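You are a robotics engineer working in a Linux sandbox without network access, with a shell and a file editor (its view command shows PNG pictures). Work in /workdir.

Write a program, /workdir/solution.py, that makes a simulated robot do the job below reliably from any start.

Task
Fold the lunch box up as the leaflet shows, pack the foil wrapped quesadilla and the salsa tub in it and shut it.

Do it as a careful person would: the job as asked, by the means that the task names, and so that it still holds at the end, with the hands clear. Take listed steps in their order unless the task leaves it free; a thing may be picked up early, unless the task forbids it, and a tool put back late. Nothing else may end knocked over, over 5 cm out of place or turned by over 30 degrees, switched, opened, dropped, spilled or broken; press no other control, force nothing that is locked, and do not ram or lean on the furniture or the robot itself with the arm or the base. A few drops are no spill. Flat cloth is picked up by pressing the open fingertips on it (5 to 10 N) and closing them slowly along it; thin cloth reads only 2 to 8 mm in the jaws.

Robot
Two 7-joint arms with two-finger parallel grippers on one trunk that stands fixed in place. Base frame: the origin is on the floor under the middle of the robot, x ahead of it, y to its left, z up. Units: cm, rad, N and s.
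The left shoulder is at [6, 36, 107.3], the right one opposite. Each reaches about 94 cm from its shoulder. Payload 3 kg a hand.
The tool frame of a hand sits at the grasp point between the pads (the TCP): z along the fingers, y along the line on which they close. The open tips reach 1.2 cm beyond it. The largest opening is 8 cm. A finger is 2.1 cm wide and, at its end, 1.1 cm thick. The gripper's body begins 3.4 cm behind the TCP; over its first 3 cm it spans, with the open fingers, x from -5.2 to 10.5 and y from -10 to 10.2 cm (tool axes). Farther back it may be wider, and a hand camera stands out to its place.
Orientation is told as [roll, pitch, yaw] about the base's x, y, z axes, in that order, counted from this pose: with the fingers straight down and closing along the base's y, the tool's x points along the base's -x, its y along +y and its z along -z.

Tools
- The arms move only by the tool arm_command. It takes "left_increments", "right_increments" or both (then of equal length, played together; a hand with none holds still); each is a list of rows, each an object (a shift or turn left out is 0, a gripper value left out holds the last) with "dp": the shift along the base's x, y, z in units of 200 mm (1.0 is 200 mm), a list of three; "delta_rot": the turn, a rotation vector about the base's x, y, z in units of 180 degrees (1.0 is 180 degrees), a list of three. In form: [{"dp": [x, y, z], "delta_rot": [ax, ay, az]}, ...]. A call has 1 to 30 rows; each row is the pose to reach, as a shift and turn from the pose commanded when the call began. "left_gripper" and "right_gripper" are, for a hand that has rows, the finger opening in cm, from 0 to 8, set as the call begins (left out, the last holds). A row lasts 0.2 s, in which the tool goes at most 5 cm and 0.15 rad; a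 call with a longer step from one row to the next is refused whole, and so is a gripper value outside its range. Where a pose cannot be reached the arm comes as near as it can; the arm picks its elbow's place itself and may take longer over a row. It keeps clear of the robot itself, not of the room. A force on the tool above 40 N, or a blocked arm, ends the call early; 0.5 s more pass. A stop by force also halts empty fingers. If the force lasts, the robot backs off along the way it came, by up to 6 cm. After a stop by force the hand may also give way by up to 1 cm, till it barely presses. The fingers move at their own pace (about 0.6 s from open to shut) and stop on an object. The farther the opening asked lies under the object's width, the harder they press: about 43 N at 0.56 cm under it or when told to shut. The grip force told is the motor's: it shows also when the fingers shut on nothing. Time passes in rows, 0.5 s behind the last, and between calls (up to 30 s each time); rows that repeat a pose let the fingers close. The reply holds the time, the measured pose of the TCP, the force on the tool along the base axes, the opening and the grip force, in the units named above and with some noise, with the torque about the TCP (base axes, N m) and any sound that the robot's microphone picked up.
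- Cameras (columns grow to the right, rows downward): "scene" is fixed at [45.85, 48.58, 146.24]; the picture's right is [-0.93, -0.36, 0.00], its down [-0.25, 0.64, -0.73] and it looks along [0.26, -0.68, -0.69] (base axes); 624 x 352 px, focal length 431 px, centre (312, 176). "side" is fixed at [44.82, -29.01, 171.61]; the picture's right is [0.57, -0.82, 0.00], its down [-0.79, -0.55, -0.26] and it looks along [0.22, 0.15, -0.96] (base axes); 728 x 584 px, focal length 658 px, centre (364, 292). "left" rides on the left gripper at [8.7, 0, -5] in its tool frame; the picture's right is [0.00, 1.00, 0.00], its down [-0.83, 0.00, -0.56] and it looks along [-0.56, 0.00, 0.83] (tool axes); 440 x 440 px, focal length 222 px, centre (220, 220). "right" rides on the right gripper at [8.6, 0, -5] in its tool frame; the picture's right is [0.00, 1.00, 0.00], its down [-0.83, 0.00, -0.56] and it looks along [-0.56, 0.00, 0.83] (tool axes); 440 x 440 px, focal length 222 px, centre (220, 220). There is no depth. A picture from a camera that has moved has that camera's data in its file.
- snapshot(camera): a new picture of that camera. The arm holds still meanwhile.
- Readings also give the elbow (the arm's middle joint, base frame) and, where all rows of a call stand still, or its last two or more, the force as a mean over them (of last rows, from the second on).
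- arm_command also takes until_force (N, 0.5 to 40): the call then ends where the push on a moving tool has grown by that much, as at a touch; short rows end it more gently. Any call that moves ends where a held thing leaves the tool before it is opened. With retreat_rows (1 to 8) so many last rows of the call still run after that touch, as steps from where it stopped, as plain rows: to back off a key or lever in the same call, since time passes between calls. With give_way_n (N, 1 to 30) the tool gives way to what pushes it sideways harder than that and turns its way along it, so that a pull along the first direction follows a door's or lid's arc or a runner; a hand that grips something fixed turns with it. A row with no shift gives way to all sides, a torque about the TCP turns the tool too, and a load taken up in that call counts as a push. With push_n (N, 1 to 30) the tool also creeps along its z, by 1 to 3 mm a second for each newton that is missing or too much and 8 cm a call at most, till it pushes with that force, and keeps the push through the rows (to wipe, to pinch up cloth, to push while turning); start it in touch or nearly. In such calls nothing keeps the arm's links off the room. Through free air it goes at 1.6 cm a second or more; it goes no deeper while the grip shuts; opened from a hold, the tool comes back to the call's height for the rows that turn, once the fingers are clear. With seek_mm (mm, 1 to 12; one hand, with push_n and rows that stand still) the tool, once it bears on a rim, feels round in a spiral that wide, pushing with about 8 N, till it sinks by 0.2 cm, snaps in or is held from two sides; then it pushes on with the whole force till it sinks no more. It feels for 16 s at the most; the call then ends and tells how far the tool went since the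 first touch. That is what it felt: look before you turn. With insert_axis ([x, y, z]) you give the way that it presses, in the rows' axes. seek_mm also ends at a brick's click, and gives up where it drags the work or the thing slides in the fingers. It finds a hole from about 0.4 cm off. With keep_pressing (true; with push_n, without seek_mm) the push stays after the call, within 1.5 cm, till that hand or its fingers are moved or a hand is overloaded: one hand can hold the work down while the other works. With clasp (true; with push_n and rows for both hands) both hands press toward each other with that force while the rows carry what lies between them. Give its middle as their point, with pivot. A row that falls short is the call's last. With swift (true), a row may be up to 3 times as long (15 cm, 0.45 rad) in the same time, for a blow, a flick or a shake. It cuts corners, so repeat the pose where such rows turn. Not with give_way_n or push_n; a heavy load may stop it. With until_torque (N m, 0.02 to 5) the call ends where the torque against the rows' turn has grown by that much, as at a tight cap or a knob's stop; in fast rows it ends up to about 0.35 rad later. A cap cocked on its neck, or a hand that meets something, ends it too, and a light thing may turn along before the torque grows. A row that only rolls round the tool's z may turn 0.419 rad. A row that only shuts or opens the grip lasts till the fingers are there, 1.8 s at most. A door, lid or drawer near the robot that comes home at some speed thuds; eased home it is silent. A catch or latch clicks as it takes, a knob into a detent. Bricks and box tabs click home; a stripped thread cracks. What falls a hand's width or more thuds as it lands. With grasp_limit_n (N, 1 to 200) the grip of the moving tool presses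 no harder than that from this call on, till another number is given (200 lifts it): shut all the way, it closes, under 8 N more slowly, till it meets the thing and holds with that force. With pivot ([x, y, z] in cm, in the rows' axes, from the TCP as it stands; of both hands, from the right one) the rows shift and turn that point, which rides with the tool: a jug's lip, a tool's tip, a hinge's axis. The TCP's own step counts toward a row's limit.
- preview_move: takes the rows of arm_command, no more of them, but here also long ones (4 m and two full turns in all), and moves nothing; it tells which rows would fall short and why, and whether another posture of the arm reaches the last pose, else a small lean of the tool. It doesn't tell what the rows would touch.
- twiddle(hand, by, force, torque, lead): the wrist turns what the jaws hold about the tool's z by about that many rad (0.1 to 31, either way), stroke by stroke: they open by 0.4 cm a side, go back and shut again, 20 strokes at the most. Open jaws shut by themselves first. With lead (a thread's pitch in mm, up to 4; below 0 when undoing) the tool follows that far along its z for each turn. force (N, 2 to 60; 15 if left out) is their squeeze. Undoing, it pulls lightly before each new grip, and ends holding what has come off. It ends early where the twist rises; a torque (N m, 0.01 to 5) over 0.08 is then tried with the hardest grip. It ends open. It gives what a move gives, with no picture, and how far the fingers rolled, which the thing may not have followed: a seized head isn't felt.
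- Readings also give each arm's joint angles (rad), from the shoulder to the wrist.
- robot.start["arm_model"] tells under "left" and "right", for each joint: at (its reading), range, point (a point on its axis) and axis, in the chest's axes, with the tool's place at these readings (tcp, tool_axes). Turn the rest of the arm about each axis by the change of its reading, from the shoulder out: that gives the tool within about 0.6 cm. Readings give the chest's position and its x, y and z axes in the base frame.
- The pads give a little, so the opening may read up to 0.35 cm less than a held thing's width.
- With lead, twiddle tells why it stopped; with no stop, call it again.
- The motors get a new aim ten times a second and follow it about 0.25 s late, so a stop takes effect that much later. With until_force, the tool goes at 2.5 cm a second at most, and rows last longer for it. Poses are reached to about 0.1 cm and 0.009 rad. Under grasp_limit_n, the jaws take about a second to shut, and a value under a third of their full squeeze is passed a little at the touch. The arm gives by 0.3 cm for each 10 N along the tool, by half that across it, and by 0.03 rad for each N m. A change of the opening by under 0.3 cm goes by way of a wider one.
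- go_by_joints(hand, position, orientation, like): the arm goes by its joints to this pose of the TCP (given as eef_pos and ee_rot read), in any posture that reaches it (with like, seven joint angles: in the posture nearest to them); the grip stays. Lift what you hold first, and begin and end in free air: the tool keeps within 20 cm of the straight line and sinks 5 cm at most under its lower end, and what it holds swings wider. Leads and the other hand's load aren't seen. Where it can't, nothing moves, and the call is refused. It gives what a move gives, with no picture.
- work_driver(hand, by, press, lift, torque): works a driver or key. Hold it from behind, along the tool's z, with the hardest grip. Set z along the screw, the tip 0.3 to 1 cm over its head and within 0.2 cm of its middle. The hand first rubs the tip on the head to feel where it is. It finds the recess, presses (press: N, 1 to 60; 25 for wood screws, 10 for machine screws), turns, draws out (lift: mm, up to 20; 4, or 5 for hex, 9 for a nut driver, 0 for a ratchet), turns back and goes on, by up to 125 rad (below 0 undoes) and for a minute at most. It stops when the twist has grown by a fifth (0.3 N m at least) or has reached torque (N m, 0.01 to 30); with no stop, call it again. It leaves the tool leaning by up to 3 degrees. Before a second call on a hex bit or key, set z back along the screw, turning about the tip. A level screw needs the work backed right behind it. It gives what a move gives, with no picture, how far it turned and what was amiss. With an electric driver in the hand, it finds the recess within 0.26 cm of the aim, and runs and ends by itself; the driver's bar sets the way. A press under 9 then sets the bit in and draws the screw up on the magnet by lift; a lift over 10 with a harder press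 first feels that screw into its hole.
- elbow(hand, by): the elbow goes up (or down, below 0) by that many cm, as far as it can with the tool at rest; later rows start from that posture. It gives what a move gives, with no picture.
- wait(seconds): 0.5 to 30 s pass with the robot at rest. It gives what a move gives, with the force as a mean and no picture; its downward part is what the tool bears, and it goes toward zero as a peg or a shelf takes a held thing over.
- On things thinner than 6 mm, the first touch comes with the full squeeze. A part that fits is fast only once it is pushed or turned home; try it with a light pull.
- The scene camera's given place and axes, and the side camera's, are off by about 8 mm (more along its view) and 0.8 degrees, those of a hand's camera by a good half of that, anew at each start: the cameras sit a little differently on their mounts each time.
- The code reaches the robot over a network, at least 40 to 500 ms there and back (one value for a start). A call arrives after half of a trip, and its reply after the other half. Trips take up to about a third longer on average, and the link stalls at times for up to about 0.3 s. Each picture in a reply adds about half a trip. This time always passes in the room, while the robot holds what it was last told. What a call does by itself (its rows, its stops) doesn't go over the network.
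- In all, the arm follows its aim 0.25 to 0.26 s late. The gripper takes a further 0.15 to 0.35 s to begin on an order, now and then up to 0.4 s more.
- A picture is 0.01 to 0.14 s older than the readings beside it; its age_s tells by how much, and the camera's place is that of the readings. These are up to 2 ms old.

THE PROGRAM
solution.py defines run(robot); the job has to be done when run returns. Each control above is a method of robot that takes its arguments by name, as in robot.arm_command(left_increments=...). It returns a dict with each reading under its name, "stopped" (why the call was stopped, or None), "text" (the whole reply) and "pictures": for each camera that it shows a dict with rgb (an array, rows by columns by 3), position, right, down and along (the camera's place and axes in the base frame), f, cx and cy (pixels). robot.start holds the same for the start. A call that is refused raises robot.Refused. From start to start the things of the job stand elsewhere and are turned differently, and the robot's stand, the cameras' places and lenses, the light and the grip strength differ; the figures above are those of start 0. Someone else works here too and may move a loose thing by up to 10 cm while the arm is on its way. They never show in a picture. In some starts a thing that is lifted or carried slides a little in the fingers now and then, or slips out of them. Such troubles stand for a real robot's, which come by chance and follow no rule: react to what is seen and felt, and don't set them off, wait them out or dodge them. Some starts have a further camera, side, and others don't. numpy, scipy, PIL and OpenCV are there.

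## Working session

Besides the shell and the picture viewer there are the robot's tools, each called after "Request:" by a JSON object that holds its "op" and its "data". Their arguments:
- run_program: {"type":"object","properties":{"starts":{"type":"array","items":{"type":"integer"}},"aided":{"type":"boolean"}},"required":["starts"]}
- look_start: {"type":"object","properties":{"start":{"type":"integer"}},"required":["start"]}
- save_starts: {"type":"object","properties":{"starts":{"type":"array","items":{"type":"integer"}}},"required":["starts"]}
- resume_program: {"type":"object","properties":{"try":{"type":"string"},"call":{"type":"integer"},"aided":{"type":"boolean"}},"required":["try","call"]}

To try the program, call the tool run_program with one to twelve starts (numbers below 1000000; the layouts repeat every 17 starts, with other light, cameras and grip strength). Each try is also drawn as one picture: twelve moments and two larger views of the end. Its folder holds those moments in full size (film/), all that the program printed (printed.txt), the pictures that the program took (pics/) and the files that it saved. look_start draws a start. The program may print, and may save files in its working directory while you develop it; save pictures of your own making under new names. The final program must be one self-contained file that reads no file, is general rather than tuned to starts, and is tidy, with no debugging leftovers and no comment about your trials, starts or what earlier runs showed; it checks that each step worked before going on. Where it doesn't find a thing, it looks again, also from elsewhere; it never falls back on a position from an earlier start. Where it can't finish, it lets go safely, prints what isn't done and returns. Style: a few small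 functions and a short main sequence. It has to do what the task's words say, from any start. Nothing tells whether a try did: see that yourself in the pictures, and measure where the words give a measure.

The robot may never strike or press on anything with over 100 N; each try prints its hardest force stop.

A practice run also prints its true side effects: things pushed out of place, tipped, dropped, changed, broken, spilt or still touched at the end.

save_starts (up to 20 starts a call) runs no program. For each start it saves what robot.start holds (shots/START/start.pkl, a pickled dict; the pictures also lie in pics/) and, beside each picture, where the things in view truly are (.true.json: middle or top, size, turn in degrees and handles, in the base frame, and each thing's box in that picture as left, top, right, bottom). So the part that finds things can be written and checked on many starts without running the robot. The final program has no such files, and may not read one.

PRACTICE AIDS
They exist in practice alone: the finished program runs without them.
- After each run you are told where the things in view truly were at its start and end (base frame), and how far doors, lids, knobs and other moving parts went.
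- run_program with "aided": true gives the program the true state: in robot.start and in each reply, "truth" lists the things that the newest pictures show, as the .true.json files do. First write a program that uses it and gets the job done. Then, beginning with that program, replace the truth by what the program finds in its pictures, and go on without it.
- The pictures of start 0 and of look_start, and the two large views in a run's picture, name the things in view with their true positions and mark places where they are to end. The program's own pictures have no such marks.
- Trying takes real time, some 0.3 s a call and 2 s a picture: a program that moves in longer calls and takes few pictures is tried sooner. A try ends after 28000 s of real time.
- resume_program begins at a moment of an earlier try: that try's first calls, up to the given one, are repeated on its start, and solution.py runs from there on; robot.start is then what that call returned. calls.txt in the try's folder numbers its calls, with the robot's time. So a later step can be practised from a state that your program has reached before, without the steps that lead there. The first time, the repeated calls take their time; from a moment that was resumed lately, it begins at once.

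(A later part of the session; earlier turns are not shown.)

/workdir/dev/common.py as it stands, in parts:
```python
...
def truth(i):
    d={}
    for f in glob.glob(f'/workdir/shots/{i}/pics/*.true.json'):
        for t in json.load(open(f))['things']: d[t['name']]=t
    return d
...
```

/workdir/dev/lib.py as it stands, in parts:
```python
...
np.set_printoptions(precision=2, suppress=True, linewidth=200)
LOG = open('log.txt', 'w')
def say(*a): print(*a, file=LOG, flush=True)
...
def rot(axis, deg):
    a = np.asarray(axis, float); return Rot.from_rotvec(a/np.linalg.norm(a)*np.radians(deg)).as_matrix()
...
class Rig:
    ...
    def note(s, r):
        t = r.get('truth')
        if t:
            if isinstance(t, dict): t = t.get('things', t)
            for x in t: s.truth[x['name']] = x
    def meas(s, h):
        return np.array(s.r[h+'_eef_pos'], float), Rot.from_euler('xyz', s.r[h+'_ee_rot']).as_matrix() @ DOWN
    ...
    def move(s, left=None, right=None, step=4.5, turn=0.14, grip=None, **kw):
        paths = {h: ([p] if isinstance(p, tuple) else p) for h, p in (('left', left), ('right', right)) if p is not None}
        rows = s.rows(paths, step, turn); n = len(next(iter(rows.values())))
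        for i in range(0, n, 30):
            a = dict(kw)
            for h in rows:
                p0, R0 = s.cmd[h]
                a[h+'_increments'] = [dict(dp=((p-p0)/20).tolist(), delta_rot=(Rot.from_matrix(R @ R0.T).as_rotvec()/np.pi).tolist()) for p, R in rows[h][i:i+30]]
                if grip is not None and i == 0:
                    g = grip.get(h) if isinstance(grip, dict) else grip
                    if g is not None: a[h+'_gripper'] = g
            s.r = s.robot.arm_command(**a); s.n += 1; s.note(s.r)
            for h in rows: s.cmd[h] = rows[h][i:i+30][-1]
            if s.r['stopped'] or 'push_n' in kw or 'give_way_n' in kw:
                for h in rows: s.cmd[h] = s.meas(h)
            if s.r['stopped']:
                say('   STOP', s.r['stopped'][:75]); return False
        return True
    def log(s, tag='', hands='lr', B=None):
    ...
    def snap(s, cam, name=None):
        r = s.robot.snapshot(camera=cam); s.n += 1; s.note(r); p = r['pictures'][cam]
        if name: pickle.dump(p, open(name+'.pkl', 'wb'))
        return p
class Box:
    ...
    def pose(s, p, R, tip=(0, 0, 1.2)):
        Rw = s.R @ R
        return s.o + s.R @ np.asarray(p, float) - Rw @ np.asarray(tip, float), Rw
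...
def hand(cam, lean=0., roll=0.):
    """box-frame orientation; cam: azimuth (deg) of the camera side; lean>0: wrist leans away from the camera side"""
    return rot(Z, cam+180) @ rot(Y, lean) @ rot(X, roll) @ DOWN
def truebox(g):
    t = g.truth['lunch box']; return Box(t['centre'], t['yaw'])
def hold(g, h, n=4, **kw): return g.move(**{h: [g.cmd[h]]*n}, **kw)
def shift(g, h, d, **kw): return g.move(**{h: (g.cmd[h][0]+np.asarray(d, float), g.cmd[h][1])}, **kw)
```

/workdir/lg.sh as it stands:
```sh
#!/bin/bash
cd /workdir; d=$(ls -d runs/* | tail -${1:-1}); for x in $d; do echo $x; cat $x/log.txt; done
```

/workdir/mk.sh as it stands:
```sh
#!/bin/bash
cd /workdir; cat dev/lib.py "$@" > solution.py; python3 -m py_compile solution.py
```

```bash
cd /workdir; cat > dev/e2.py <<'E'
def run(robot):
    g = Rig(robot); B = truebox(g)
    H = hand(90, -12); TH=(1.05,0,1.2)
    g.move(left=B.pose([-3,5,10], hand(-170,0)), grip=8)
    g.move(left=B.pose([-3,5,4], H, TH)); g.log('h',B=B)
    g.move(left=B.pose([-3,5,0.6], H, TH)); 
    hold(g,'left',8,push_n=12,keep_pressing=True,insert_axis=[0,0,-1]); g.log('held',B=B)
    g.move(right=B.pose([4,-16,12], hand(-90,0)), grip=0)
    B=truebox(g); L=hand(-90,0); T=(-1.05,0,1.2); u=3.5
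    g.move(right=B.pose([u,-10.9,3], L, T)); g.move(right=B.pose([u,-10.9,0.06], L, T),step=1); hold(g,'right'); g.log('down',B=B)
    def arc(a,r): return B.pose([u,-5.27-r*np.cos(np.radians(a)),0.06+r*np.sin(np.radians(a))], L, T)
    g.move(right=[arc(0,r) for r in np.linspace(5.5,4.8,8)]+[arc(a,4.8-a/30*0.4) for a in np.linspace(1,30,15)]); g.log('30',B=B)
    B=truebox(g); L=hand(-90,-10); 
    def pt(v,w): return B.pose([u,v,w], L, T)
    def face(a,r): 
        a=np.radians(a); return pt(-5.27-r*np.cos(a)-0.15*np.sin(a),0.15+r*np.sin(a)-0.15*np.cos(a))
    g.move(right=pt(-9.5,1.8),step=0.5); g.log('',B=B)
    g.move(right=pt(-11,1.0),step=0.5); g.log('released',B=B)
    for v in (-8.5,-7,-5.4):
        g.move(right=pt(v,1.5 if v<-8 else 3.5),step=0.5); hold(g,'right',6); g.log(v,B=B)
        g.move(right=pt(-11,1.5),step=1); g.log('released',B=B)
    g.move(right=pt(-7,3.5),step=1)
    for a in (105,120,135):
        g.move(right=[face(b,4) for b in range(80,a+1,5)]); hold(g,'right',6); g.log(a,B=B)
        g.move(right=[face(b,4) for b in range(a,59,-15)]); g.log('released',B=B)
    g.r=robot.wait(seconds=10); g.note(g.r); g.log('waited',B=B)
    g.snap('side'); g.log()
E
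./mk.sh dev/e2.py
```

```text
(no output)
```

Request:
{"op": "run_program", "data": {"starts": [5], "aided": true}}

```text
start 5: the program ran to its end; ended at 67 s after 32 calls; force stops 0; side effects: lunch is still touched; picture: runs/006_start5/film.png
truly, at the start (base frame, cm): lunch box middle [50.2, -5.8, 74.1], turned -100.0 degrees; foil wrapped quesadilla middle [52.9, -38.5, 74.8], turned -56.0 degrees; lunch box inside top [50.6, -5.8, 74.3], turned -100.0 degrees; salsa tub middle [71.7, -26.1, 75.0], turned -157.0 degrees; lunch box left front ear middle [44.5, 5.7, 74.1], turned to -0.0 degrees (shut 90.0, open 0.0); lunch box front wall middle [42.5, -4.4, 74.1], turned to 0.0 degrees (shut 90.0, open 0.0); lunch box left outer wall middle [52.1, 5.0, 74.1], turned to -0.0 degrees (shut 90.0, open 0.0); lunch box left wall top middle [52.6, 7.8, 74.1], turned to 0.0 degrees (shut 90.0, open 0.0); lunch box left inner wall middle [53.1, 10.6, 74.1], turned to 0.0 degrees (shut 90.0, open 0.0); white lid middle [48.0, 21.2, 75.2], turned 90.0 degrees; lunch box right inner wall middle [47.2, -22.1, 74.1], turned to 0.0 degrees (shut 90.0, open 0.0); lunch box right wall top middle [47.7, -19.3, 74.1], turned to 0.0 degrees (shut 90.0, open 0.0); lunch box left back ear middle [59.6, 3.0, 74.1], turned to 0.0 degrees (shut 90.0, open 0.0); lunch box right front ear middle [40.8, -14.5, 74.1], turned to -0.0 degrees (shut 90.0, open 0.0); green lid middle [56.8, 21.2, 75.2], turned 90.0 degrees; lunch box right outer wall middle [48.3, -16.5, 74.1], turned to -0.0 degrees (shut 90.0, open 0.0)
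truly, at the end (base frame, cm): lunch box middle [50.8, -6.2, 74.2], turned -97.0 degrees; foil wrapped quesadilla middle [52.9, -38.5, 74.8], turned -56.0 degrees; lunch box inside top [51.2, -6.2, 74.3], turned -97.0 degrees; salsa tub middle [71.7, -26.1, 75.0], turned -157.0 degrees; lunch box back wall middle [58.6, -7.1, 74.2], turned to 0.0 degrees (shut 90.0, open 0.0); lunch box front wall middle [43.1, -5.2, 74.2], turned to -0.0 degrees (shut 90.0, open 0.0); lunch box left back ear middle [59.7, 3.1, 74.2], turned to 0.0 degrees (shut 90.0, open 0.0); lunch box left outer wall middle [52.1, 4.6, 74.2], turned to 0.0 degrees (shut 90.0, open 0.0); lunch box right front ear middle [42.0, -15.4, 74.2], turned to 0.0 degrees (shut 90.0, open 0.0); lunch box left wall top middle [52.5, 7.5, 74.2], turned to -0.0 degrees (shut 90.0, open 0.0); lunch box lid middle [66.1, -8.1, 74.2], turned to -0.0 degrees (shut 90.0, open 0.0); lunch box left lid wing middle [67.3, 0.9, 74.2], turned to 0.0 degrees (shut 90.0, open 0.0); lunch box left front ear middle [44.4, 4.9, 74.2], turned to 0.0 degrees (shut 90.0, open 0.0); lunch box right back ear middle [57.2, -17.3, 74.2], turned to 0.0 degrees (shut 90.0, open 0.0); lunch box left inner wall middle [52.8, 10.3, 74.2], turned to -0.0 degrees (shut 90.0, open 0.0); lunch box right outer wall middle [49.5, -17.0, 74.2], turned to 0.0 degrees (shut 90.0, open 0.0)
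truly, parts that move: lunch box left front ear turns from 90 (shut) to 0 (open) degrees: -0 at the start, -0 to -0 on the way, 0 at the end; lunch box front wall turns from 90 (shut) to 0 (open) degrees: 0 at the start, -0.1 to 0 on the way, -0 at the end; lunch box left outer wall turns from 90 (shut) to 0 (open) degrees: -0 at the start, -0 to -0 on the way, 0 at the end; lunch box left wall top turns from 90 (shut) to 0 (open) degrees: 0 at the start, 0 to 0 on the way, -0 at the end; lunch box left inner wall turns from 90 (shut) to 0 (open) degrees: 0 at the start, 0 to 0 on the way, -0 at the end; lunch box right inner wall turns from 90 (shut) to 0 (open) degrees: 0 at the start, 0 to 0 on the way, 0 at the end; lunch box right wall top turns from 90 (shut) to 0 (open) degrees: 0 at the start, 0 to 0 on the way, -0 at the end; lunch box left back ear turns from 90 (shut) to 0 (open) degrees: 0 at the start, 0 to 0 on the way, 0 at the end
```

```bash
cd /workdir; ./lg.sh
```

```text
runs/006_start5
[2] h: l[-3.07 4.19 5.34] F[0.1 -0.1 0.0] r[30.98 -3.86 32.92] F[-0.2 -0.0 1.0] |  @50.2,-5.8,-100
[4] held: l[-2.99 4.32 1.66] F[-2.6 -2.1 12.2] r[30.98 -3.87 32.93] F[0.2 0.4 0.5] |  @50.2,-5.8,-100
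[8] down: l[-2.99 4.33 1.66] F[-1.7 -2.5 11.1] r[3.54 -11.98 1.30] F[-0.1 -0.8 -0.3] |  @50.2,-5.8,-100
[9] 30: l[-2.98 4.35 1.66] F[-2.4 -1.4 12.3] r[3.57 -11.33 1.30] F[0.5 -0.7 -0.8] e[0.07 -1.20 -2.16] 0.2d |  @50.3,-5.8,-100
[10] : l[-2.96 4.27 1.65] F[-0.6 -2.8 12.5] r[3.56 -11.89 0.68] F[1.2 -0.3 -0.3] e[0.06 -1.15 -2.12] 0.3d |  @50.3,-5.8,-100
[11] released: l[-2.96 4.27 1.66] F[-1.8 -2.0 11.6] r[3.54 -13.41 -0.20] F[-0.6 0.4 -0.1] e[0.04 -1.17 -2.20] 0.3d |  @50.3,-5.8,-100
[13] -8.5: l[-2.97 4.41 1.65] F[-1.9 3.0 11.4] e[0.01 0.19 -0.01] 0.4d r[3.54 -11.13 0.27] F[1.1 -7.7 -0.3] e[0.04 -1.38 -2.23] 0.5d |  @50.5,-5.9,-99
[14] released: l[-2.97 4.41 1.65] F[-2.2 2.5 11.8] e[0.01 0.19 -0.01] 0.4d r[3.61 -13.34 0.22] F[0.0 -0.1 -1.1] e[0.11 -1.09 -2.28] 0.1d |  @50.5,-5.9,-99
[16] -7: l[-2.96 4.40 1.65] F[-1.3 3.3 12.4] e[0.02 0.19 -0.01] 0.4d r[3.55 -9.43 2.29] F[-0.5 -0.3 -0.1] e[0.05 -1.18 -2.21] 0.1d |  @50.5,-5.9,-99
[17] released: l[-2.96 4.40 1.65] F[-2.4 2.4 11.4] e[0.02 0.19 -0.01] 0.4d r[3.62 -13.28 0.30] F[-0.5 0.0 0.7] e[0.12 -1.04 -2.20] 0.2d |  @50.5,-5.9,-99
[19] -5.4: l[-2.95 4.44 1.65] F[-0.3 2.2 12.1] e[0.03 0.22 -0.01] 0.4d r[3.51 -7.75 2.34] F[-0.5 1.2 0.4] e[0.01 -1.11 -2.16] 0.1d |  @50.8,-6.2,-97
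[20] released: l[-2.95 4.42 1.65] F[-0.3 2.7 10.4] e[0.02 0.21 -0.01] 0.4d r[3.51 -13.32 0.37] F[-0.2 1.0 0.2] e[0.01 -1.08 -2.13] 0.1d |  @50.8,-6.2,-97
[23] 105: l[-2.95 4.42 1.65] F[0.3 2.5 11.7] e[0.02 0.21 -0.01] 0.4d r[3.52 -7.72 3.05] F[-0.4 -0.5 -0.1] e[0.02 -2.09 -2.00] 0.1d |  @50.8,-6.2,-97
[24] released: l[-2.95 4.42 1.65] F[0.1 0.9 11.8] e[0.02 0.21 -0.01] 0.3d r[3.55 -10.76 2.53] F[0.6 0.0 0.6] e[0.05 -2.11 -2.01] 0.2d |  @50.8,-6.2,-97
[26] 120: l[-2.95 4.41 1.65] F[0.2 1.3 12.5] e[0.03 0.20 -0.01] 0.2d r[3.58 -7.73 3.02] F[-0.6 -0.4 -0.7] e[0.08 -3.08 -1.67] 0.1d |  @50.8,-6.2,-97
[27] released: l[-2.95 4.41 1.65] F[0.0 3.3 11.6] e[0.03 0.20 -0.01] 0.2d r[3.53 -11.71 2.87] F[0.4 -0.0 -0.4] e[0.03 -3.06 -1.67] 0.2d |  @50.8,-6.2,-97
[29] 135: l[-2.95 4.41 1.65] F[0.4 1.3 11.3] e[0.03 0.20 -0.01] 0.2d r[3.54 -7.66 3.00] F[-0.9 -0.1 -0.2] e[0.04 -3.87 -1.08] 0.1d |  @50.8,-6.2,-97
[30] released: l[-2.95 4.41 1.65] F[0.8 1.5 12.5] e[0.03 0.20 -0.01] 0.2d r[3.52 -12.52 3.46] F[-0.3 0.0 0.2] e[0.02 -3.88 -1.08] 0.1d |  @50.8,-6.2,-97
[30] waited: l[-2.95 4.40 1.65] F[0.8 1.2 12.2] e[0.03 0.19 -0.01] 0.2d r[3.54 -12.51 3.46] F[0.1 -0.4 0.8] e[0.04 -3.86 -1.08] 0.1d |  @50.8,-6.2,-97
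[31] : l[55.15 -3.66 75.65] F[1.0 -1.0 12.2] e[0.18 -0.06 -0.01] 0.2d r[37.37 -7.11 77.46] F[-0.4 0.0 0.8] e[-3.81 0.64 -1.08] 0.1d |  @50.8,-6.2,-97
```

```bash
cd /workdir; python3 - <<'E'
s=open('dev/lib.py').read()
s=s.replace("""            if s.r['stopped'] or 'push_n' in kw or 'give_way_n' in kw:
                for h in rows: s.cmd[h] = s.meas(h)
""","""            extra = s.r['text'].split('chest axes')[1].split('\\n')[1:]
            if extra and not s.r['stopped']: say('   NOTE', ' '.join(extra)[:400])
            for h in ('left', 'right'):
                off = np.linalg.norm(s.meas(h)[0]-s.cmd[h][0])
                if s.r['stopped'] or (h in rows and ('push_n' in kw or 'give_way_n' in kw or extra)):
                    if h in rows and extra and not s.r['stopped']: say('   short by', s.meas(h)[0]-s.cmd[h][0])
                    s.cmd[h] = s.meas(h)
""")
open('dev/lib.py','w').write(s)
E
cat > dev/e3.py <<'E'
def run(robot):
    g = Rig(robot); B = truebox(g)
    L=hand(-90,0); T=(-1.05,0,1.2); u=3.5
    def arc(a,r): return B.pose([u,-5.27-r*np.cos(np.radians(a)),0.06+r*np.sin(np.radians(a))], L, T)
    for d in ([0,0,2],[1,0,2],[2,0,2],[3,0,2],[6,0,2],[0,-3,2],[3,-8,2],[3,-14,2]):
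        r=robot.preview_move(right_increments=[dict(dp=(np.array(d)/20).tolist())])
        say(d,{k:v for k,v in r.items() if k not in('pictures','truth')} if d==[0,0,2] else r['text'])
    g.move(right=[arc(0,r) for r in np.linspace(5.5,4.8,8)]+[arc(a,4.8-a/30*0.4) for a in np.linspace(1,30,15)]); g.log('30',B=B)
    say(g.r['text'])
    g.snap('scene'); g.snap('side')
E
./mk.sh dev/e3.py; sed -n 1,10p runs/006_start5/calls.txt
```

```text
1 3.3 s arm_command
2 6.4 s arm_command
3 7.2 s arm_command
4 9.4 s arm_command
5 11.6 s arm_command
6 12.8 s arm_command
7 13.9 s arm_command
8 15.3 s arm_command
9 19.7 s arm_command
10 20.7 s arm_command
```

Request:
{"op": "resume_program", "data": {"try": "runs/006_start5", "call": 8, "aided": true}}

```text
start 5: the program ran to its end; ended at 20 s after 11 calls; force stops 0; side effects: lunch is still touched; lunch front is still touched; picture: runs/007_start5/film.png
truly, at the start (base frame, cm): lunch box middle [50.2, -5.8, 74.1], turned -100.0 degrees; foil wrapped quesadilla middle [52.9, -38.5, 74.8], turned -56.0 degrees; lunch box inside top [50.6, -5.8, 74.3], turned -100.0 degrees; salsa tub middle [71.7, -26.1, 75.0], turned -157.0 degrees; lunch box left front ear middle [44.5, 5.7, 74.1], turned to -0.0 degrees (shut 90.0, open 0.0); lunch box front wall middle [42.5, -4.4, 74.1], turned to 0.0 degrees (shut 90.0, open 0.0); lunch box left outer wall middle [52.1, 5.0, 74.1], turned to -0.0 degrees (shut 90.0, open 0.0); lunch box left wall top middle [52.6, 7.8, 74.1], turned to 0.0 degrees (shut 90.0, open 0.0); lunch box left inner wall middle [53.1, 10.6, 74.1], turned to 0.0 degrees (shut 90.0, open 0.0); white lid middle [48.0, 21.2, 75.2], turned 90.0 degrees; lunch box right inner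 wall middle [47.2, -22.1, 74.1], turned to 0.0 degrees (shut 90.0, open 0.0); lunch box right wall top middle [47.7, -19.3, 74.1], turned to 0.0 degrees (shut 90.0, open 0.0); lunch box left back ear middle [59.6, 3.0, 74.1], turned to 0.0 degrees (shut 90.0, open 0.0); lunch box right front ear middle [40.8, -14.5, 74.1], turned to -0.0 degrees (shut 90.0, open 0.0); green lid middle [56.8, 21.2, 75.2], turned 90.0 degrees; lunch box right outer wall middle [48.3, -16.5, 74.1], turned to -0.0 degrees (shut 90.0, open 0.0)
truly, at the end (base frame, cm): lunch box middle [50.3, -5.8, 74.2], turned -100.0 degrees; foil wrapped quesadilla middle [52.9, -38.5, 74.8], turned -56.0 degrees; lunch box inside top [50.7, -5.9, 74.3], turned -100.0 degrees; salsa tub middle [71.7, -26.1, 75.0], turned -157.0 degrees; lunch box back wall middle [58.0, -7.2, 74.1], turned to 0.0 degrees (shut 90.0, open 0.0); lunch box front wall middle [42.6, -4.5, 74.2], turned to -0.0 degrees (shut 90.0, open 0.0); lunch box right front ear middle [40.9, -14.6, 74.2], turned to -0.0 degrees (shut 90.0, open 0.0); lunch box left back ear middle [59.6, 2.9, 74.2], turned to 0.0 degrees (shut 90.0, open 0.0); lunch box left outer wall middle [52.2, 4.9, 74.2], turned to 0.0 degrees (shut 90.0, open 0.0); lunch box lid middle [65.5, -8.5, 74.2], turned to -0.0 degrees (shut 90.0, open 0.0); lunch box left wall top middle [52.7, 7.7, 74.2], turned to -0.0 degrees (shut 90.0, open 0.0); lunch box left lid wing middle [67.2, 0.3, 74.2], turned to 0.0 degrees (shut 90.0, open 0.0); lunch box right outer wall middle [48.4, -16.6, 74.2], turned to 0.0 degrees (shut 90.0, open 0.0); lunch box right back ear middle [56.0, -17.3, 74.2], turned to 0.0 degrees (shut 90.0, open 0.0); lunch box left front ear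 middle [44.5, 5.6, 74.2], turned to -0.0 degrees (shut 90.0, open 0.0); lunch box left inner wall middle [53.2, 10.5, 74.2], turned to -0.0 degrees (shut 90.0, open 0.0)
truly, parts that move: lunch box left front ear turns from 90 (shut) to 0 (open) degrees: -0 at the start, -0 to -0 on the way, -0 at the end; lunch box front wall turns from 90 (shut) to 0 (open) degrees: 0 at the start, 0 to 0 on the way, -0 at the end; lunch box left outer wall turns from 90 (shut) to 0 (open) degrees: -0 at the start, -0 to -0 on the way, 0 at the end; lunch box left wall top turns from 90 (shut) to 0 (open) degrees: 0 at the start, 0 to 0 on the way, -0 at the end; lunch box left inner wall turns from 90 (shut) to 0 (open) degrees: 0 at the start, 0 to 0 on the way, -0 at the end; lunch box right inner wall turns from 90 (shut) to 0 (open) degrees: 0 at the start, 0 to 0 on the way, 0 at the end; lunch box right wall top turns from 90 (shut) to 0 (open) degrees: 0 at the start, 0 to 0 on the way, 0 at the end; lunch box left back ear turns from 90 (shut) to 0 (open) degrees: 0 at the start, 0 to 0 on the way, 0 at the end
```

```bash
cd /workdir; ./lg.sh; ls $(ls -d runs/* | tail -1)/pics
```

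```text
runs/007_start5
[0, 0, 2] {'stopped': None, 'text': 'every row is in reach', 'every row is in reach': ''}
[1, 0, 2] right hand would fall short: row 1 (row 1: the arm would meet the other arm; short by 1.7 cm and 0.0 rad; no clear posture reaches the last pose from here; it does with the tool turned by [0.209, 0.157, 0.0] rad about the base axes)
[2, 0, 2] right hand would fall short: row 1 (row 1: the arm would meet the other arm; short by 2.6 cm and 0.0 rad; no clear posture reaches the last pose from here; it does with the tool turned by [0.209, 0.157, 0.0] rad about the base axes)
[3, 0, 2] right hand would fall short: row 1 (row 1: the arm would meet the other arm; short by 3.5 cm and 0.0 rad; no clear posture reaches the last pose from here; it does with the tool turned by [0.209, 0.157, 0.0] rad about the base axes)
[6, 0, 2] right hand would fall short: row 1 (row 1: the arm would meet the other arm; short by 6.2 cm and 0.0 rad; no clear posture reaches the last pose from here; it does with the tool turned by [0.209, 0.157, 0.0] rad about the base axes)
[0, -3, 2] every row is in reach
[3, -8, 2] every row is in reach
[3, -14, 2] every row is in reach
[1] 30: l[-2.95 4.34 1.66] F[-1.5 -1.7 12.0] r[3.54 -11.34 1.30] F[0.3 -1.9 0.8] e[0.04 -1.21 -2.16] 0.1d |  @50.3,-5.8,-100
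time_s: 19.5
left_eef_pos: [54.99, -3.65, 75.66]
left_ee_rot: [0.0, -0.204, 2.97]
left_contact_force: [-1.4, 1.8, 12.0]
left_still pressing with: 12
left_wrist_torque: [0.05, -0.06, 0.06]
left_finger_gap: 7.98
left_grasp_force: 0.1
left_joint angles: [-0.108, 1.141, 0.923, 1.639, -0.887, 1.068, -2.19]
left_elbow: [37.54, 32.83, 115.5]
right_eef_pos: [38.42, -7.32, 75.3]
right_ee_rot: [0.001, -0.002, -0.175]
right_contact_force: [-1.9, 0.0, 0.8]
right_wrist_torque: [-0.01, 0.06, 0.02]
right_finger_gap: 0.0
right_grasp_force: 20.5
right_joint angles: [0.949, 0.435, -0.148, 2.552, 0.384, 0.169, 0.611]
right_elbow: [19.06, -19.69, 132.38]
right hand out of reach, approached as far as the arm can: row 11 (row 11: the arm would meet the other arm; short by 0.5 cm and 0.0 rad)
right joints allow a turn about the tool's z of: [1.92, -0.175]
chest position: [-0.03, -0.01, 107.32]
chest axes: [[1.0, 0.0, 0.0003], [0.0, 1.0, 0.0], [-0.0003, 0.0, 1.0]]
022_scene.json
022_scene.png
023_side.json
023_side.png
```

```bash
cd /workdir; python3 -c "
from PIL import Image
a=Image.open('runs/007_start5/pics/022_scene.png'); b=Image.open('runs/007_start5/pics/023_side.png'); print(a.size,b.size)
o=Image.new('RGB',(a.width+b.width,max(a.height,b.height))); o.paste(a,(0,0)); o.paste(b,(a.width,0)); o.save('/tmp/a.png')"
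```

```text
(624, 352) (728, 584)
```

View /tmp/a.png

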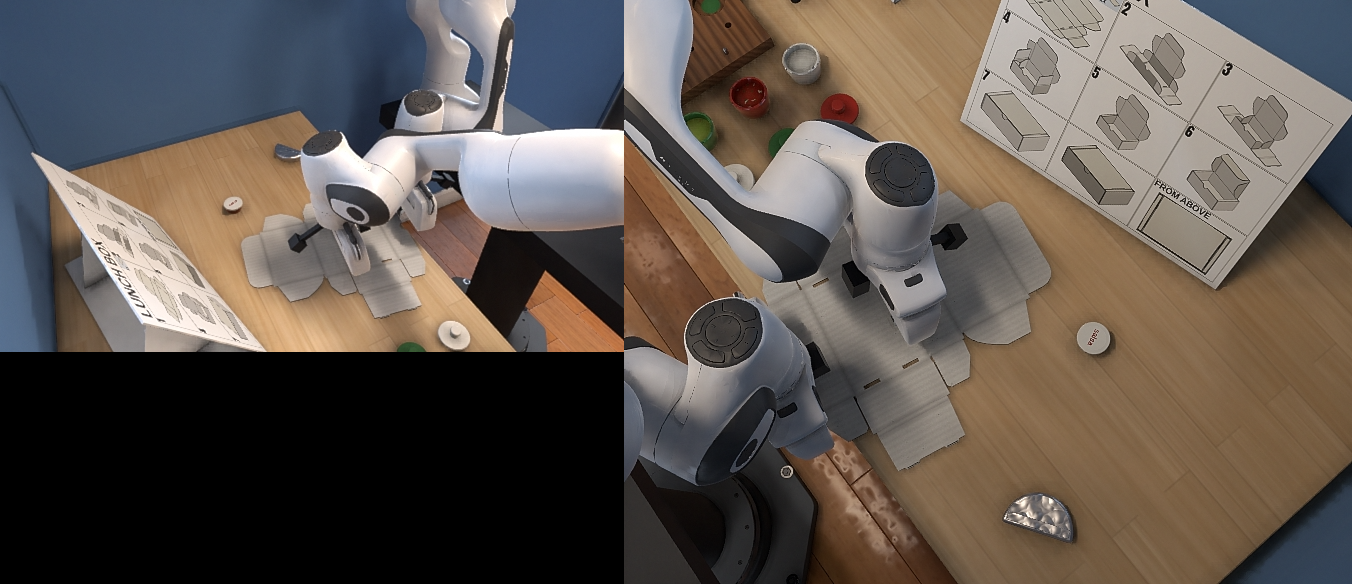

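```bash
cd /workdir; cat > dev/e2.py <<'E'
def run(robot):
    g = Rig(robot); B = truebox(g)
    H = hand(-45, 40); TH=(-1.05,0,1.2)
    g.move(left=B.pose([-4,4,10], H,TH), grip=0)
    g.move(left=B.pose([-4,4,0.6], H, TH)); 
    hold(g,'left',8,push_n=12,keep_pressing=True,insert_axis=[0,0,-1]); g.log('held',B=B)
    g.move(right=B.pose([4,-14,12], hand(-90,0)), grip=0)
    B=truebox(g); L=hand(-90,0); T=(-1.05,0,1.2); u=3.5
    g.move(right=B.pose([u,-10.9,3], L, T)); g.move(right=B.pose([u,-10.9,0.06], L, T),step=1); hold(g,'right'); g.log('down',B=B)
    def arc(a,r): return B.pose([u,-5.27-r*np.cos(np.radians(a)),0.06+r*np.sin(np.radians(a))], L, T)
    g.move(right=[arc(0,r) for r in np.linspace(5.5,4.8,8)]+[arc(a,4.8-a/30*0.4) for a in np.linspace(1,30,15)]); g.log('30',B=B)
    B=truebox(g); L=hand(-90,-10); 
    def pt(v,w): return B.pose([u,v,w], L, T)
    def face(a,r): 
        a=np.radians(a); return pt(-5.27-r*np.cos(a)-0.15*np.sin(a),0.15+r*np.sin(a)-0.15*np.cos(a))
    g.move(right=pt(-9.2,1.8),step=0.5); g.log('','r',B=B)
    g.move(right=pt(-11,1.0),step=0.5); g.log('released','r',B=B)
    for v in (-8.5,-7,-5.4):
        g.move(right=pt(v,1.5 if v<-8 else 3.5),step=0.5); hold(g,'right',6); g.log(v,'r',B=B)
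        g.move(right=pt(-11,1.5),step=1); g.log('released','r',B=B)
    g.move(right=pt(-7,3.5),step=1)
    for a in (105,120,135):
        g.move(right=[face(b,4) for b in range(80,a+1,5)]); hold(g,'right',6); g.log(a,'r',B=B)
        g.move(right=[face(b,4) for b in range(a,59,-15)]); g.log('released','r',B=B)
    g.r=robot.wait(seconds=10); g.note(g.r); g.log('waited',B=B)
    g.snap('side'); g.log()
E
./mk.sh dev/e2.py
```

```text
(no output)
```

Request:
{"op": "run_program", "data": {"starts": [5], "aided": true}}

```text
start 5: the program ran to its end; ended at 65 s after 31 calls; force stops 0; side effects: lunch is still touched; picture: runs/008_start5/film.png
truly, at the start (base frame, cm): lunch box middle [50.2, -5.8, 74.1], turned -100.0 degrees; foil wrapped quesadilla middle [52.9, -38.5, 74.8], turned -56.0 degrees; lunch box inside top [50.6, -5.8, 74.3], turned -100.0 degrees; salsa tub middle [71.7, -26.1, 75.0], turned -157.0 degrees; lunch box left front ear middle [44.5, 5.7, 74.1], turned to -0.0 degrees (shut 90.0, open 0.0); lunch box front wall middle [42.5, -4.4, 74.1], turned to 0.0 degrees (shut 90.0, open 0.0); lunch box left outer wall middle [52.1, 5.0, 74.1], turned to -0.0 degrees (shut 90.0, open 0.0); lunch box left wall top middle [52.6, 7.8, 74.1], turned to 0.0 degrees (shut 90.0, open 0.0); lunch box left inner wall middle [53.1, 10.6, 74.1], turned to 0.0 degrees (shut 90.0, open 0.0); white lid middle [48.0, 21.2, 75.2], turned 90.0 degrees; lunch box right inner wall middle [47.2, -22.1, 74.1], turned to 0.0 degrees (shut 90.0, open 0.0); lunch box right wall top middle [47.7, -19.3, 74.1], turned to 0.0 degrees (shut 90.0, open 0.0); lunch box left back ear middle [59.6, 3.0, 74.1], turned to 0.0 degrees (shut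 90.0, open 0.0); lunch box right front ear middle [40.8, -14.5, 74.1], turned to -0.0 degrees (shut 90.0, open 0.0); green lid middle [56.8, 21.2, 75.2], turned 90.0 degrees; lunch box right outer wall middle [48.3, -16.5, 74.1], turned to -0.0 degrees (shut 90.0, open 0.0)
truly, at the end (base frame, cm): lunch box middle [50.3, -5.9, 74.1], turned -100.0 degrees; foil wrapped quesadilla middle [52.9, -38.5, 74.8], turned -56.0 degrees; lunch box inside top [50.7, -5.9, 74.3], turned -100.0 degrees; salsa tub middle [71.7, -26.1, 75.0], turned -157.0 degrees; lunch box front wall middle [42.7, -4.6, 74.2], turned to -0.0 degrees (shut 90.0, open 0.0); lunch box back wall middle [58.0, -7.2, 74.1], turned to 0.0 degrees (shut 90.0, open 0.0); lunch box left back ear middle [59.6, 3.0, 74.2], turned to 0.0 degrees (shut 90.0, open 0.0); lunch box left outer wall middle [52.2, 4.9, 74.2], turned to 0.0 degrees (shut 90.0, open 0.0); lunch box right front ear middle [41.1, -14.7, 74.2], turned to -0.0 degrees (shut 90.0, open 0.0); lunch box left wall top middle [52.6, 7.7, 74.2], turned to -0.0 degrees (shut 90.0, open 0.0); lunch box lid middle [65.6, -8.5, 74.2], turned to -0.0 degrees (shut 90.0, open 0.0); lunch box right outer wall middle [48.5, -16.6, 74.2], turned to 0.0 degrees (shut 90.0, open 0.0); lunch box left lid wing middle [67.2, 0.4, 74.2], turned to 0.0 degrees (shut 90.0, open 0.0); lunch box left front ear middle [44.5, 5.5, 74.1], turned to 0.0 degrees (shut 90.0, open 0.0); lunch box left inner wall middle [53.1, 10.5, 74.2], turned to -0.0 degrees (shut 90.0, open 0.0); lunch box right wall top middle [48.0, -19.5, 74.2], turned to -0.0 degrees (shut 90.0, open 0.0)
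truly, parts that move: lunch box left front ear turns from 90 (shut) to 0 (open) degrees: -0 at the start, -0 to -0 on the way, 0 at the end; lunch box front wall turns from 90 (shut) to 0 (open) degrees: 0 at the start, 0 to 0 on the way, -0 at the end; lunch box left outer wall turns from 90 (shut) to 0 (open) degrees: -0 at the start, -0 to -0 on the way, 0 at the end; lunch box left wall top turns from 90 (shut) to 0 (open) degrees: 0 at the start, 0 to 0 on the way, -0 at the end; lunch box left inner wall turns from 90 (shut) to 0 (open) degrees: 0 at the start, 0 to 0 on the way, -0 at the end; lunch box right inner wall turns from 90 (shut) to 0 (open) degrees: 0 at the start, 0 to 0 on the way, 0 at the end; lunch box right wall top turns from 90 (shut) to 0 (open) degrees: 0 at the start, 0 to 0 on the way, -0 at the end; lunch box left back ear turns from 90 (shut) to 0 (open) degrees: 0 at the start, 0 to 0 on the way, 0 at the end
```

```bash
cd /workdir; ./lg.sh
```

```text
runs/008_start5
[3] held: l[-4.03 3.99 1.85] F[-2.8 -4.2 10.5] r[30.97 -3.86 32.93] F[-0.4 0.6 -0.8] |  @50.2,-5.8,-100
[7] down: l[-4.03 3.99 1.85] F[-0.4 -1.9 11.7] r[3.55 -12.00 1.28] F[-0.3 -0.8 -0.6] |  @50.2,-5.8,-100
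[8] 30: l[-4.04 4.06 1.87] F[-0.1 -1.1 11.0] r[3.50 -10.08 3.44] F[1.2 -0.7 1.4] |  @50.3,-5.8,-100
[9] : r[3.52 -10.46 2.84] F[0.4 0.4 -0.1] |  @50.3,-5.8,-100
[10] released: r[3.52 -12.28 2.07] F[-0.1 0.1 0.5] |  @50.3,-5.8,-100
[12] -8.5: r[3.50 -9.80 2.51] F[-0.0 0.6 0.3] |  @50.3,-5.9,-100
[13] released: r[3.55 -12.31 2.49] F[-0.9 -0.4 -0.4] |  @50.3,-5.9,-100
[15] -7: r[3.56 -8.28 4.49] F[-0.3 0.2 0.8] |  @50.3,-5.9,-100
[16] released: r[3.49 -12.29 2.53] F[-0.6 0.5 -0.4] |  @50.3,-5.9,-100
[18] -5.4: r[3.49 -6.65 4.52] F[-1.2 -1.0 1.4] |  @50.3,-5.9,-100
[19] released: r[3.50 -12.24 2.51] F[-0.1 -0.4 0.6] |  @50.3,-5.9,-100
[22] 105: r[3.58 -5.66 5.06] F[0.5 0.2 0.4] |  @50.3,-5.9,-100
[23] released: r[3.56 -8.66 4.60] F[-0.2 -1.3 0.2] |  @50.3,-5.9,-100
[25] 120: r[3.51 -4.65 4.69] F[0.1 0.0 -0.2] |  @50.3,-5.9,-100
[26] released: r[3.55 -8.68 4.56] F[0.2 0.1 0.1] |  @50.3,-5.9,-100
[28] 135: r[3.48 -3.86 4.17] F[-0.1 -2.9 1.0] |  @50.3,-5.9,-100
[29] released: r[3.54 -8.65 4.57] F[0.6 -0.1 0.4] |  @50.3,-5.9,-100
[29] waited: l[-3.98 3.99 1.87] F[0.3 0.5 11.5] r[3.54 -8.66 4.56] F[0.7 -0.3 0.4] |  @50.3,-5.9,-100
[30] : l[54.92 -2.57 75.87] F[0.4 -0.4 11.5] r[41.16 -7.78 78.56] F[-0.4 -0.6 0.4] |  @50.3,-5.9,-100
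```

```bash
cd /workdir; cat > dev/e2.py <<'E'
def run(robot):
    g = Rig(robot); B = truebox(g)
    H = hand(-20, 42); TH=(-1.05,0,1.2)
    g.move(left=B.pose([-5,2,10], H,TH), grip=0)
    g.move(left=B.pose([-5,2,0.6], H, TH)); 
    hold(g,'left',8,push_n=28,keep_pressing=True,insert_axis=[0,0,-1]); g.log('held',B=B)
    g.move(right=B.pose([6,-12,12], hand(-90,0)), grip=8)
    def test(name,L,T,N,grip,u=5,z=0.04):
        B=truebox(g); V=(B.R@Y).tolist()
        g.move(right=B.pose([u,-10.8,5], L, T),grip=grip); g.move(right=B.pose([u,-10.8,0.5], L, T),step=2)
        shift(g,'right',[0,0,-0.7],step=0.05,until_force=2); g.log('table','r',B=B); shift(g,'right',[0,0,z])
        hold(g,'right',8,push_n=N,insert_axis=V); g.log(name,B=B)
        p,R=g.cmd['right']
        g.move(right=[(p,R)]*4+[(p+B.R@np.array([0,5*(1-np.cos(a)),5*np.sin(a)]),R) for a in np.radians(np.linspace(0.7,14,20))],push_n=N,insert_axis=V); g.log('up',B=B)
        if g.truth['lunch box front wall']['now']>8: return True
        shift(g,'right',-2.5*np.array(V)); g.log('off','r',B=B); shift(g,'right',[0,0,5])
    test('pad',hand(0,0,0)if 0 else rot(X,4)@hand(0,-15),None or (1.05,4*np.sign((hand(0,0)@Y)[1])*-1,1.2),6,8)
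    g.snap('scene')
E
python3 - <<'E'
import re
s=open('/workdir/dev/lib.py').read().replace("open('log.txt', 'w')","open('/tmp/log.txt','w')")
exec(s)
R=rot(X,4)@hand(0,-15); print(R, R@np.array([1.05,-4,1.2]), R@np.array([1.05,4,1.2]), hand(0,0))
E
./mk.sh dev/e2.py
```

```text
[[ 0.97 -0.   -0.26]
 [ 0.02 -1.    0.07]
 [-0.26 -0.07 -0.96]] [ 0.7   4.09 -1.15] [ 0.7  -3.89 -1.71] [[ 1. -0.  0.]
 [-0. -1.  0.]
 [ 0.  0. -1.]]
```

```bash
cd /workdir; python3 - <<'E'
s=open('dev/e2.py').read()
a=s.index("    test('pad'")
s=s[:a]+"""    if test('pad',rot(X,4)@hand(0,-15),(1.05,4,1.2),6,8): return
    if test('side',hand(-90,0),(-1.05,0,1.2),10,0,u=3,z=0.02): return
"""
open('dev/e2.py','w').write(s)
E
./mk.sh dev/e2.py
```

```text
(no output)
```

Request:
{"op": "run_program", "data": {"starts": [5], "aided": true}}

```text
start 5: the program ran to its end; ended at 45 s after 20 calls; force stops 0; side effects: lunch is still touched; picture: runs/009_start5/film.png
truly, at the start (base frame, cm): lunch box middle [50.2, -5.8, 74.1], turned -100.0 degrees; foil wrapped quesadilla middle [52.9, -38.5, 74.8], turned -56.0 degrees; lunch box inside top [50.6, -5.8, 74.3], turned -100.0 degrees; salsa tub middle [71.7, -26.1, 75.0], turned -157.0 degrees; lunch box left front ear middle [44.5, 5.7, 74.1], turned to -0.0 degrees (shut 90.0, open 0.0); lunch box front wall middle [42.5, -4.4, 74.1], turned to 0.0 degrees (shut 90.0, open 0.0); lunch box left outer wall middle [52.1, 5.0, 74.1], turned to -0.0 degrees (shut 90.0, open 0.0); lunch box left wall top middle [52.6, 7.8, 74.1], turned to 0.0 degrees (shut 90.0, open 0.0); lunch box left inner wall middle [53.1, 10.6, 74.1], turned to 0.0 degrees (shut 90.0, open 0.0); white lid middle [48.0, 21.2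, 75.2], turned 90.0 degrees; lunch box right inner wall middle [47.2, -22.1, 74.1], turned to 0.0 degrees (shut 90.0, open 0.0); lunch box right wall top middle [47.7, -19.3, 74.1], turned to 0.0 degrees (shut 90.0, open 0.0); lunch box left back ear middle [59.6, 3.0, 74.1], turned to 0.0 degrees (shut 90.0, open 0.0); lunch box right front ear middle [40.8, -14.5, 74.1], turned to -0.0 degrees (shut 90.0, open 0.0); green lid middle [56.8, 21.2, 75.2], turned 90.0 degrees; lunch box right outer wall middle [48.3, -16.5, 74.1], turned to -0.0 degrees (shut 90.0, open 0.0)
truly, at the end (base frame, cm): lunch box middle [50.8, -5.9, 74.1], turned -97.0 degrees; foil wrapped quesadilla middle [52.9, -38.5, 74.8], turned -56.0 degrees; lunch box inside top [51.2, -6.0, 74.3], turned -97.0 degrees; salsa tub middle [71.7, -26.1, 75.0], turned -157.0 degrees; lunch box left outer wall middle [52.2, 4.9, 74.2], turned to 0.1 degrees (shut 90.0, open 0.0); lunch box back wall middle [58.6, -6.9, 74.1], turned to 0.0 degrees (shut 90.0, open 0.0); lunch box left back ear middle [59.7, 3.3, 74.2], turned to 0.1 degrees (shut 90.0, open 0.0); lunch box front wall middle [43.1, -5.0, 74.2], turned to 1.2 degrees (shut 90.0, open 0.0); lunch box left wall top middle [52.5, 7.8, 74.2], turned to -0.0 degrees (shut 90.0, open 0.0); lunch box right front ear middle [42.0, -15.2, 74.2], turned to -0.0 degrees (shut 90.0, open 0.0); lunch box left front ear middle [44.5, 5.2, 74.2], turned to 0.0 degrees (shut 90.0, open 0.0); lunch box left inner wall middle [52.9, 10.6, 74.2], turned to -0.0 degrees (shut 90.0, open 0.0); lunch box left lid wing middle [67.4, 1.1, 74.2], turned to 0.0 degrees (shut 90.0, open 0.0); lunch box lid middle [66.2, -7.8, 74.2], turned to -0.0 degrees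 (shut 90.0, open 0.0); lunch box right outer wall middle [49.5, -16.7, 74.2], turned to 0.1 degrees (shut 90.0, open 0.0); lunch box right back ear middle [57.2, -17.1, 74.2], turned to 0.0 degrees (shut 90.0, open 0.0)
truly, parts that move: lunch box left front ear turns from 90 (shut) to 0 (open) degrees: -0 at the start, -0 to -0 on the way, 0 at the end; lunch box front wall turns from 90 (shut) to 0 (open) degrees: 0 at the start, 0 to 1.2 on the way, 1.2 at the end; lunch box left outer wall turns from 90 (shut) to 0 (open) degrees: -0 at the start, -0 to 0.1 on the way, 0.1 at the end; lunch box left wall top turns from 90 (shut) to 0 (open) degrees: 0 at the start, 0 to 0 on the way, -0 at the end; lunch box left inner wall turns from 90 (shut) to 0 (open) degrees: 0 at the start, 0 to 0 on the way, -0 at the end; lunch box right inner wall turns from 90 (shut) to 0 (open) degrees: 0 at the start, 0 to 0 on the way, -0 at the end; lunch box right wall top turns from 90 (shut) to 0 (open) degrees: 0 at the start, 0 to 0 on the way, -0 at the end; lunch box left back ear turns from 90 (shut) to 0 (open) degrees: 0 at the start, 0 to 0.1 on the way, 0.1 at the end
```

```bash
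cd /workdir; ./lg.sh
```

```text
runs/009_start5
[3] held: l[-5.02 2.00 1.83] F[-3.5 -7.6 27.1] r[30.95 -3.88 32.94] F[-0.1 0.5 0.2] |  @50.2,-5.8,-100
[7] table: r[4.29 -6.96 1.55] F[-0.0 0.6 -0.8] |  @50.2,-5.8,-100
[9] pad: l[-5.01 2.09 1.83] F[0.2 -3.0 28.1] r[4.38 -6.18 1.54] F[1.1 -6.1 2.0] |  @50.4,-5.8,-100
[10] up: l[-4.99 2.20 1.85] F[-0.8 -1.8 28.7] e[0.04 0.20 0.02] 0.5d r[4.27 -5.23 2.77] F[0.2 -0.7 0.7] |  @50.5,-5.9,-99
[11] off: r[4.34 -7.67 2.81] F[-0.2 -0.6 0.3] |  @50.5,-5.9,-99
[15] table: r[3.08 -11.82 1.01] F[-0.8 -0.2 -0.1] |  @50.5,-5.9,-99
[17] side: l[-5.02 2.01 1.85] F[-0.3 -0.1 27.9] e[0.02 0.24 0.02] 0.5d r[3.08 -11.23 1.04] F[0.7 -10.9 3.0] |  @50.6,-5.9,-98
[18] up: l[-5.07 2.10 1.85] F[-1.4 0.8 27.3] e[-0.03 0.33 0.02] 0.5d r[3.02 -8.39 2.25] F[0.1 -0.1 0.1] | FW=1 @50.8,-5.9,-97
[19] off: r[2.98 -10.86 2.26] F[0.3 -0.2 0.1] | FW=1 @50.8,-5.9,-97
```

Request:
{"op": "run_program", "data": {"starts": [14], "aided": true}}

```text
start 14: the program ran to its end; ended at 44 s after 20 calls; force stops 1, the hardest at 40 N; side effects: lunch is still touched; picture: runs/010_start14/film.png
truly, at the start (base frame, cm): lunch box middle [46.8, -7.0, 74.1], turned -74.0 degrees; foil wrapped quesadilla middle [40.9, -37.6, 74.8], turned -6.0 degrees; lunch box inside top [47.2, -6.9, 74.3], turned -74.0 degrees; salsa tub middle [51.3, -33.1, 75.0], turned -116.0 degrees; lunch box left wall top middle [43.0, 6.3, 74.1], turned to 0.0 degrees (shut 90.0, open 0.0); lunch box left outer wall middle [43.8, 3.5, 74.1], turned to -0.0 degrees (shut 90.0, open 0.0); lunch box left inner wall middle [42.2, 9.0, 74.1], turned to 0.0 degrees (shut 90.0, open 0.0); lunch box left front ear middle [36.6, 0.8, 74.1], turned to -0.0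 degrees (shut 90.0, open 0.0); lunch box right inner wall middle [51.4, -22.9, 74.1], turned to 0.0 degrees (shut 90.0, open 0.0); lunch box left back ear middle [51.3, 5.0, 74.1], turned to 0.0 degrees (shut 90.0, open 0.0); lunch box right wall top middle [50.7, -20.2, 74.1], turned to 0.0 degrees (shut 90.0, open 0.0); lunch box right front ear middle [42.3, -19.0, 74.1], turned to -0.0 degrees (shut 90.0, open 0.0); lunch box front wall middle [39.4, -9.1, 74.1], turned to 0.0 degrees (shut 90.0, open 0.0); green lid middle [41.8, 21.2, 75.2], turned 90.0 degrees; lunch box right outer wall middle [49.9, -17.4, 74.1], turned to -0.0 degrees (shut 90.0, open 0.0); lunch box back wall middle [54.3, -4.8, 74.1], turned to -0.0 degrees (shut 90.0, open 0.0)
truly, at the end (base frame, cm): lunch box middle [49.2, -6.1, 74.1], turned -71.0 degrees; foil wrapped quesadilla middle [40.9, -37.6, 74.8], turned -6.0 degrees; lunch box inside top [49.5, -5.9, 74.3], turned -71.0 degrees; salsa tub middle [51.3, -33.1, 75.0], turned -116.0 degrees; lunch box left outer wall middle [45.6, 4.2, 74.2], turned to 0.0 degrees (shut 90.0, open 0.0); lunch box front wall middle [41.8, -8.6, 74.2], turned to 0.0 degrees (shut 90.0, open 0.0); lunch box left wall top middle [44.6, 6.9, 74.2], turned to -0.0 degrees (shut 90.0, open 0.0); lunch box left front ear middle [38.5, 1.1, 74.2], turned to 0.0 degrees (shut 90.0, open 0.0); lunch box back wall middle [56.5, -3.5, 74.2], turned to 0.0 degrees (shut 90.0, open 0.0); lunch box left back ear middle [53.0, 6.2, 74.2], turned to 0.0 degrees (shut 90.0, open 0.0); lunch box right front ear middle [45.3, -18.3, 74.2], turned to 0.1 degrees (shut 90.0, open 0.0); lunch box left inner wall middle [43.7, 9.6, 74.2], turned to -0.0 degrees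 (shut 90.0, open 0.0); lunch box right outer wall middle [52.8, -16.4, 74.2], turned to 0.0 degrees (shut 90.0, open 0.0); lunch box right wall top middle [53.7, -19.1, 74.2], turned to -0.0 degrees (shut 90.0, open 0.0); lunch box left lid wing middle [60.9, 7.6, 74.2], turned to 0.0 degrees (shut 90.0, open 0.0); lunch box lid middle [63.7, -1.0, 74.2], turned to -0.0 degrees (shut 90.0, open 0.0)
truly, parts that move: lunch box left wall top turns from 90 (shut) to 0 (open) degrees: 0 at the start, 0 to 0 on the way, -0 at the end; lunch box left outer wall turns from 90 (shut) to 0 (open) degrees: -0 at the start, -0 to 0.1 on the way, 0 at the end; lunch box left inner wall turns from 90 (shut) to 0 (open) degrees: 0 at the start, 0 to 0 on the way, -0 at the end; lunch box left front ear turns from 90 (shut) to 0 (open) degrees: -0 at the start, -0 to 0.1 on the way, 0 at the end; lunch box right inner wall turns from 90 (shut) to 0 (open) degrees: 0 at the start, 0 to 0 on the way, -0 at the end; lunch box left back ear turns from 90 (shut) to 0 (open) degrees: 0 at the start, 0 to 0.1 on the way, 0 at the end; lunch box right wall top turns from 90 (shut) to 0 (open) degrees: 0 at the start, 0 to 0 on the way, -0 at the end; lunch box right front ear turns from 90 (shut) to 0 (open) degrees: -0 at the start, -0 to 0.1 on the way, 0.1 at the end
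```

```bash
cd /workdir; ./lg.sh
```

```text
runs/010_start14
[3] held: l[-5.04 2.05 1.84] F[-3.4 -2.4 28.5] r[30.81 -10.93 28.46] F[0.2 -0.3 -0.7] |  @46.8,-7.0,-74
   STOP stopped in row 12 (right hand): the force on the tool changed by as much as
[7] table: r[4.36 -6.99 1.76] F[-0.2 0.6 1.2] |  @46.8,-7.0,-74
[9] pad: l[-5.03 2.07 1.84] F[-3.3 -2.5 29.0] r[4.39 -6.35 1.73] F[1.3 -6.8 0.4] |  @46.9,-7.0,-74
[10] up: l[-5.01 2.09 1.83] F[-2.4 -1.1 28.3] r[4.34 -4.60 3.02] F[0.9 -0.4 0.1] |  @46.9,-7.0,-73
[11] off: r[4.32 -7.06 3.09] F[-0.1 0.1 -1.1] |  @46.9,-7.0,-73
   STOP stopped in row 14 (right hand): the force on the tool changed by as much as
[15] table: r[2.99 -11.69 1.21] F[-0.3 -0.6 0.0] |  @46.9,-7.0,-73
   STOP stopped in row 3 (right hand): the force on the tool passed its limit at 40
[17] side: l[-4.98 2.04 1.87] F[-0.3 -0.2 2.0] r[3.10 -11.32 1.20] F[-0.5 0.1 1.4] |  @47.0,-6.9,-73
   NOTE stops so far: 1, the hardest at 40 N
   short by [ 5.79  1.76 -0.22]
[18] up: l[-5.16 2.41 2.05] F[-1.2 7.1 2.6] e[-0.18 0.38 0.18] 1.1d r[3.11 -5.12 2.19] F[1.2 -7.0 -3.0] |  @49.2,-6.1,-71
   NOTE stops so far: 1, the hardest at 40 N
   short by [0.38 0.09 0.25]
[19] off: r[3.13 -7.23 2.44] F[0.4 0.2 0.4] |  @49.2,-6.1,-71
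   NOTE stops so far: 1, the hardest at 40 N
   short by [-0.04 -0.04 -0.04]
```

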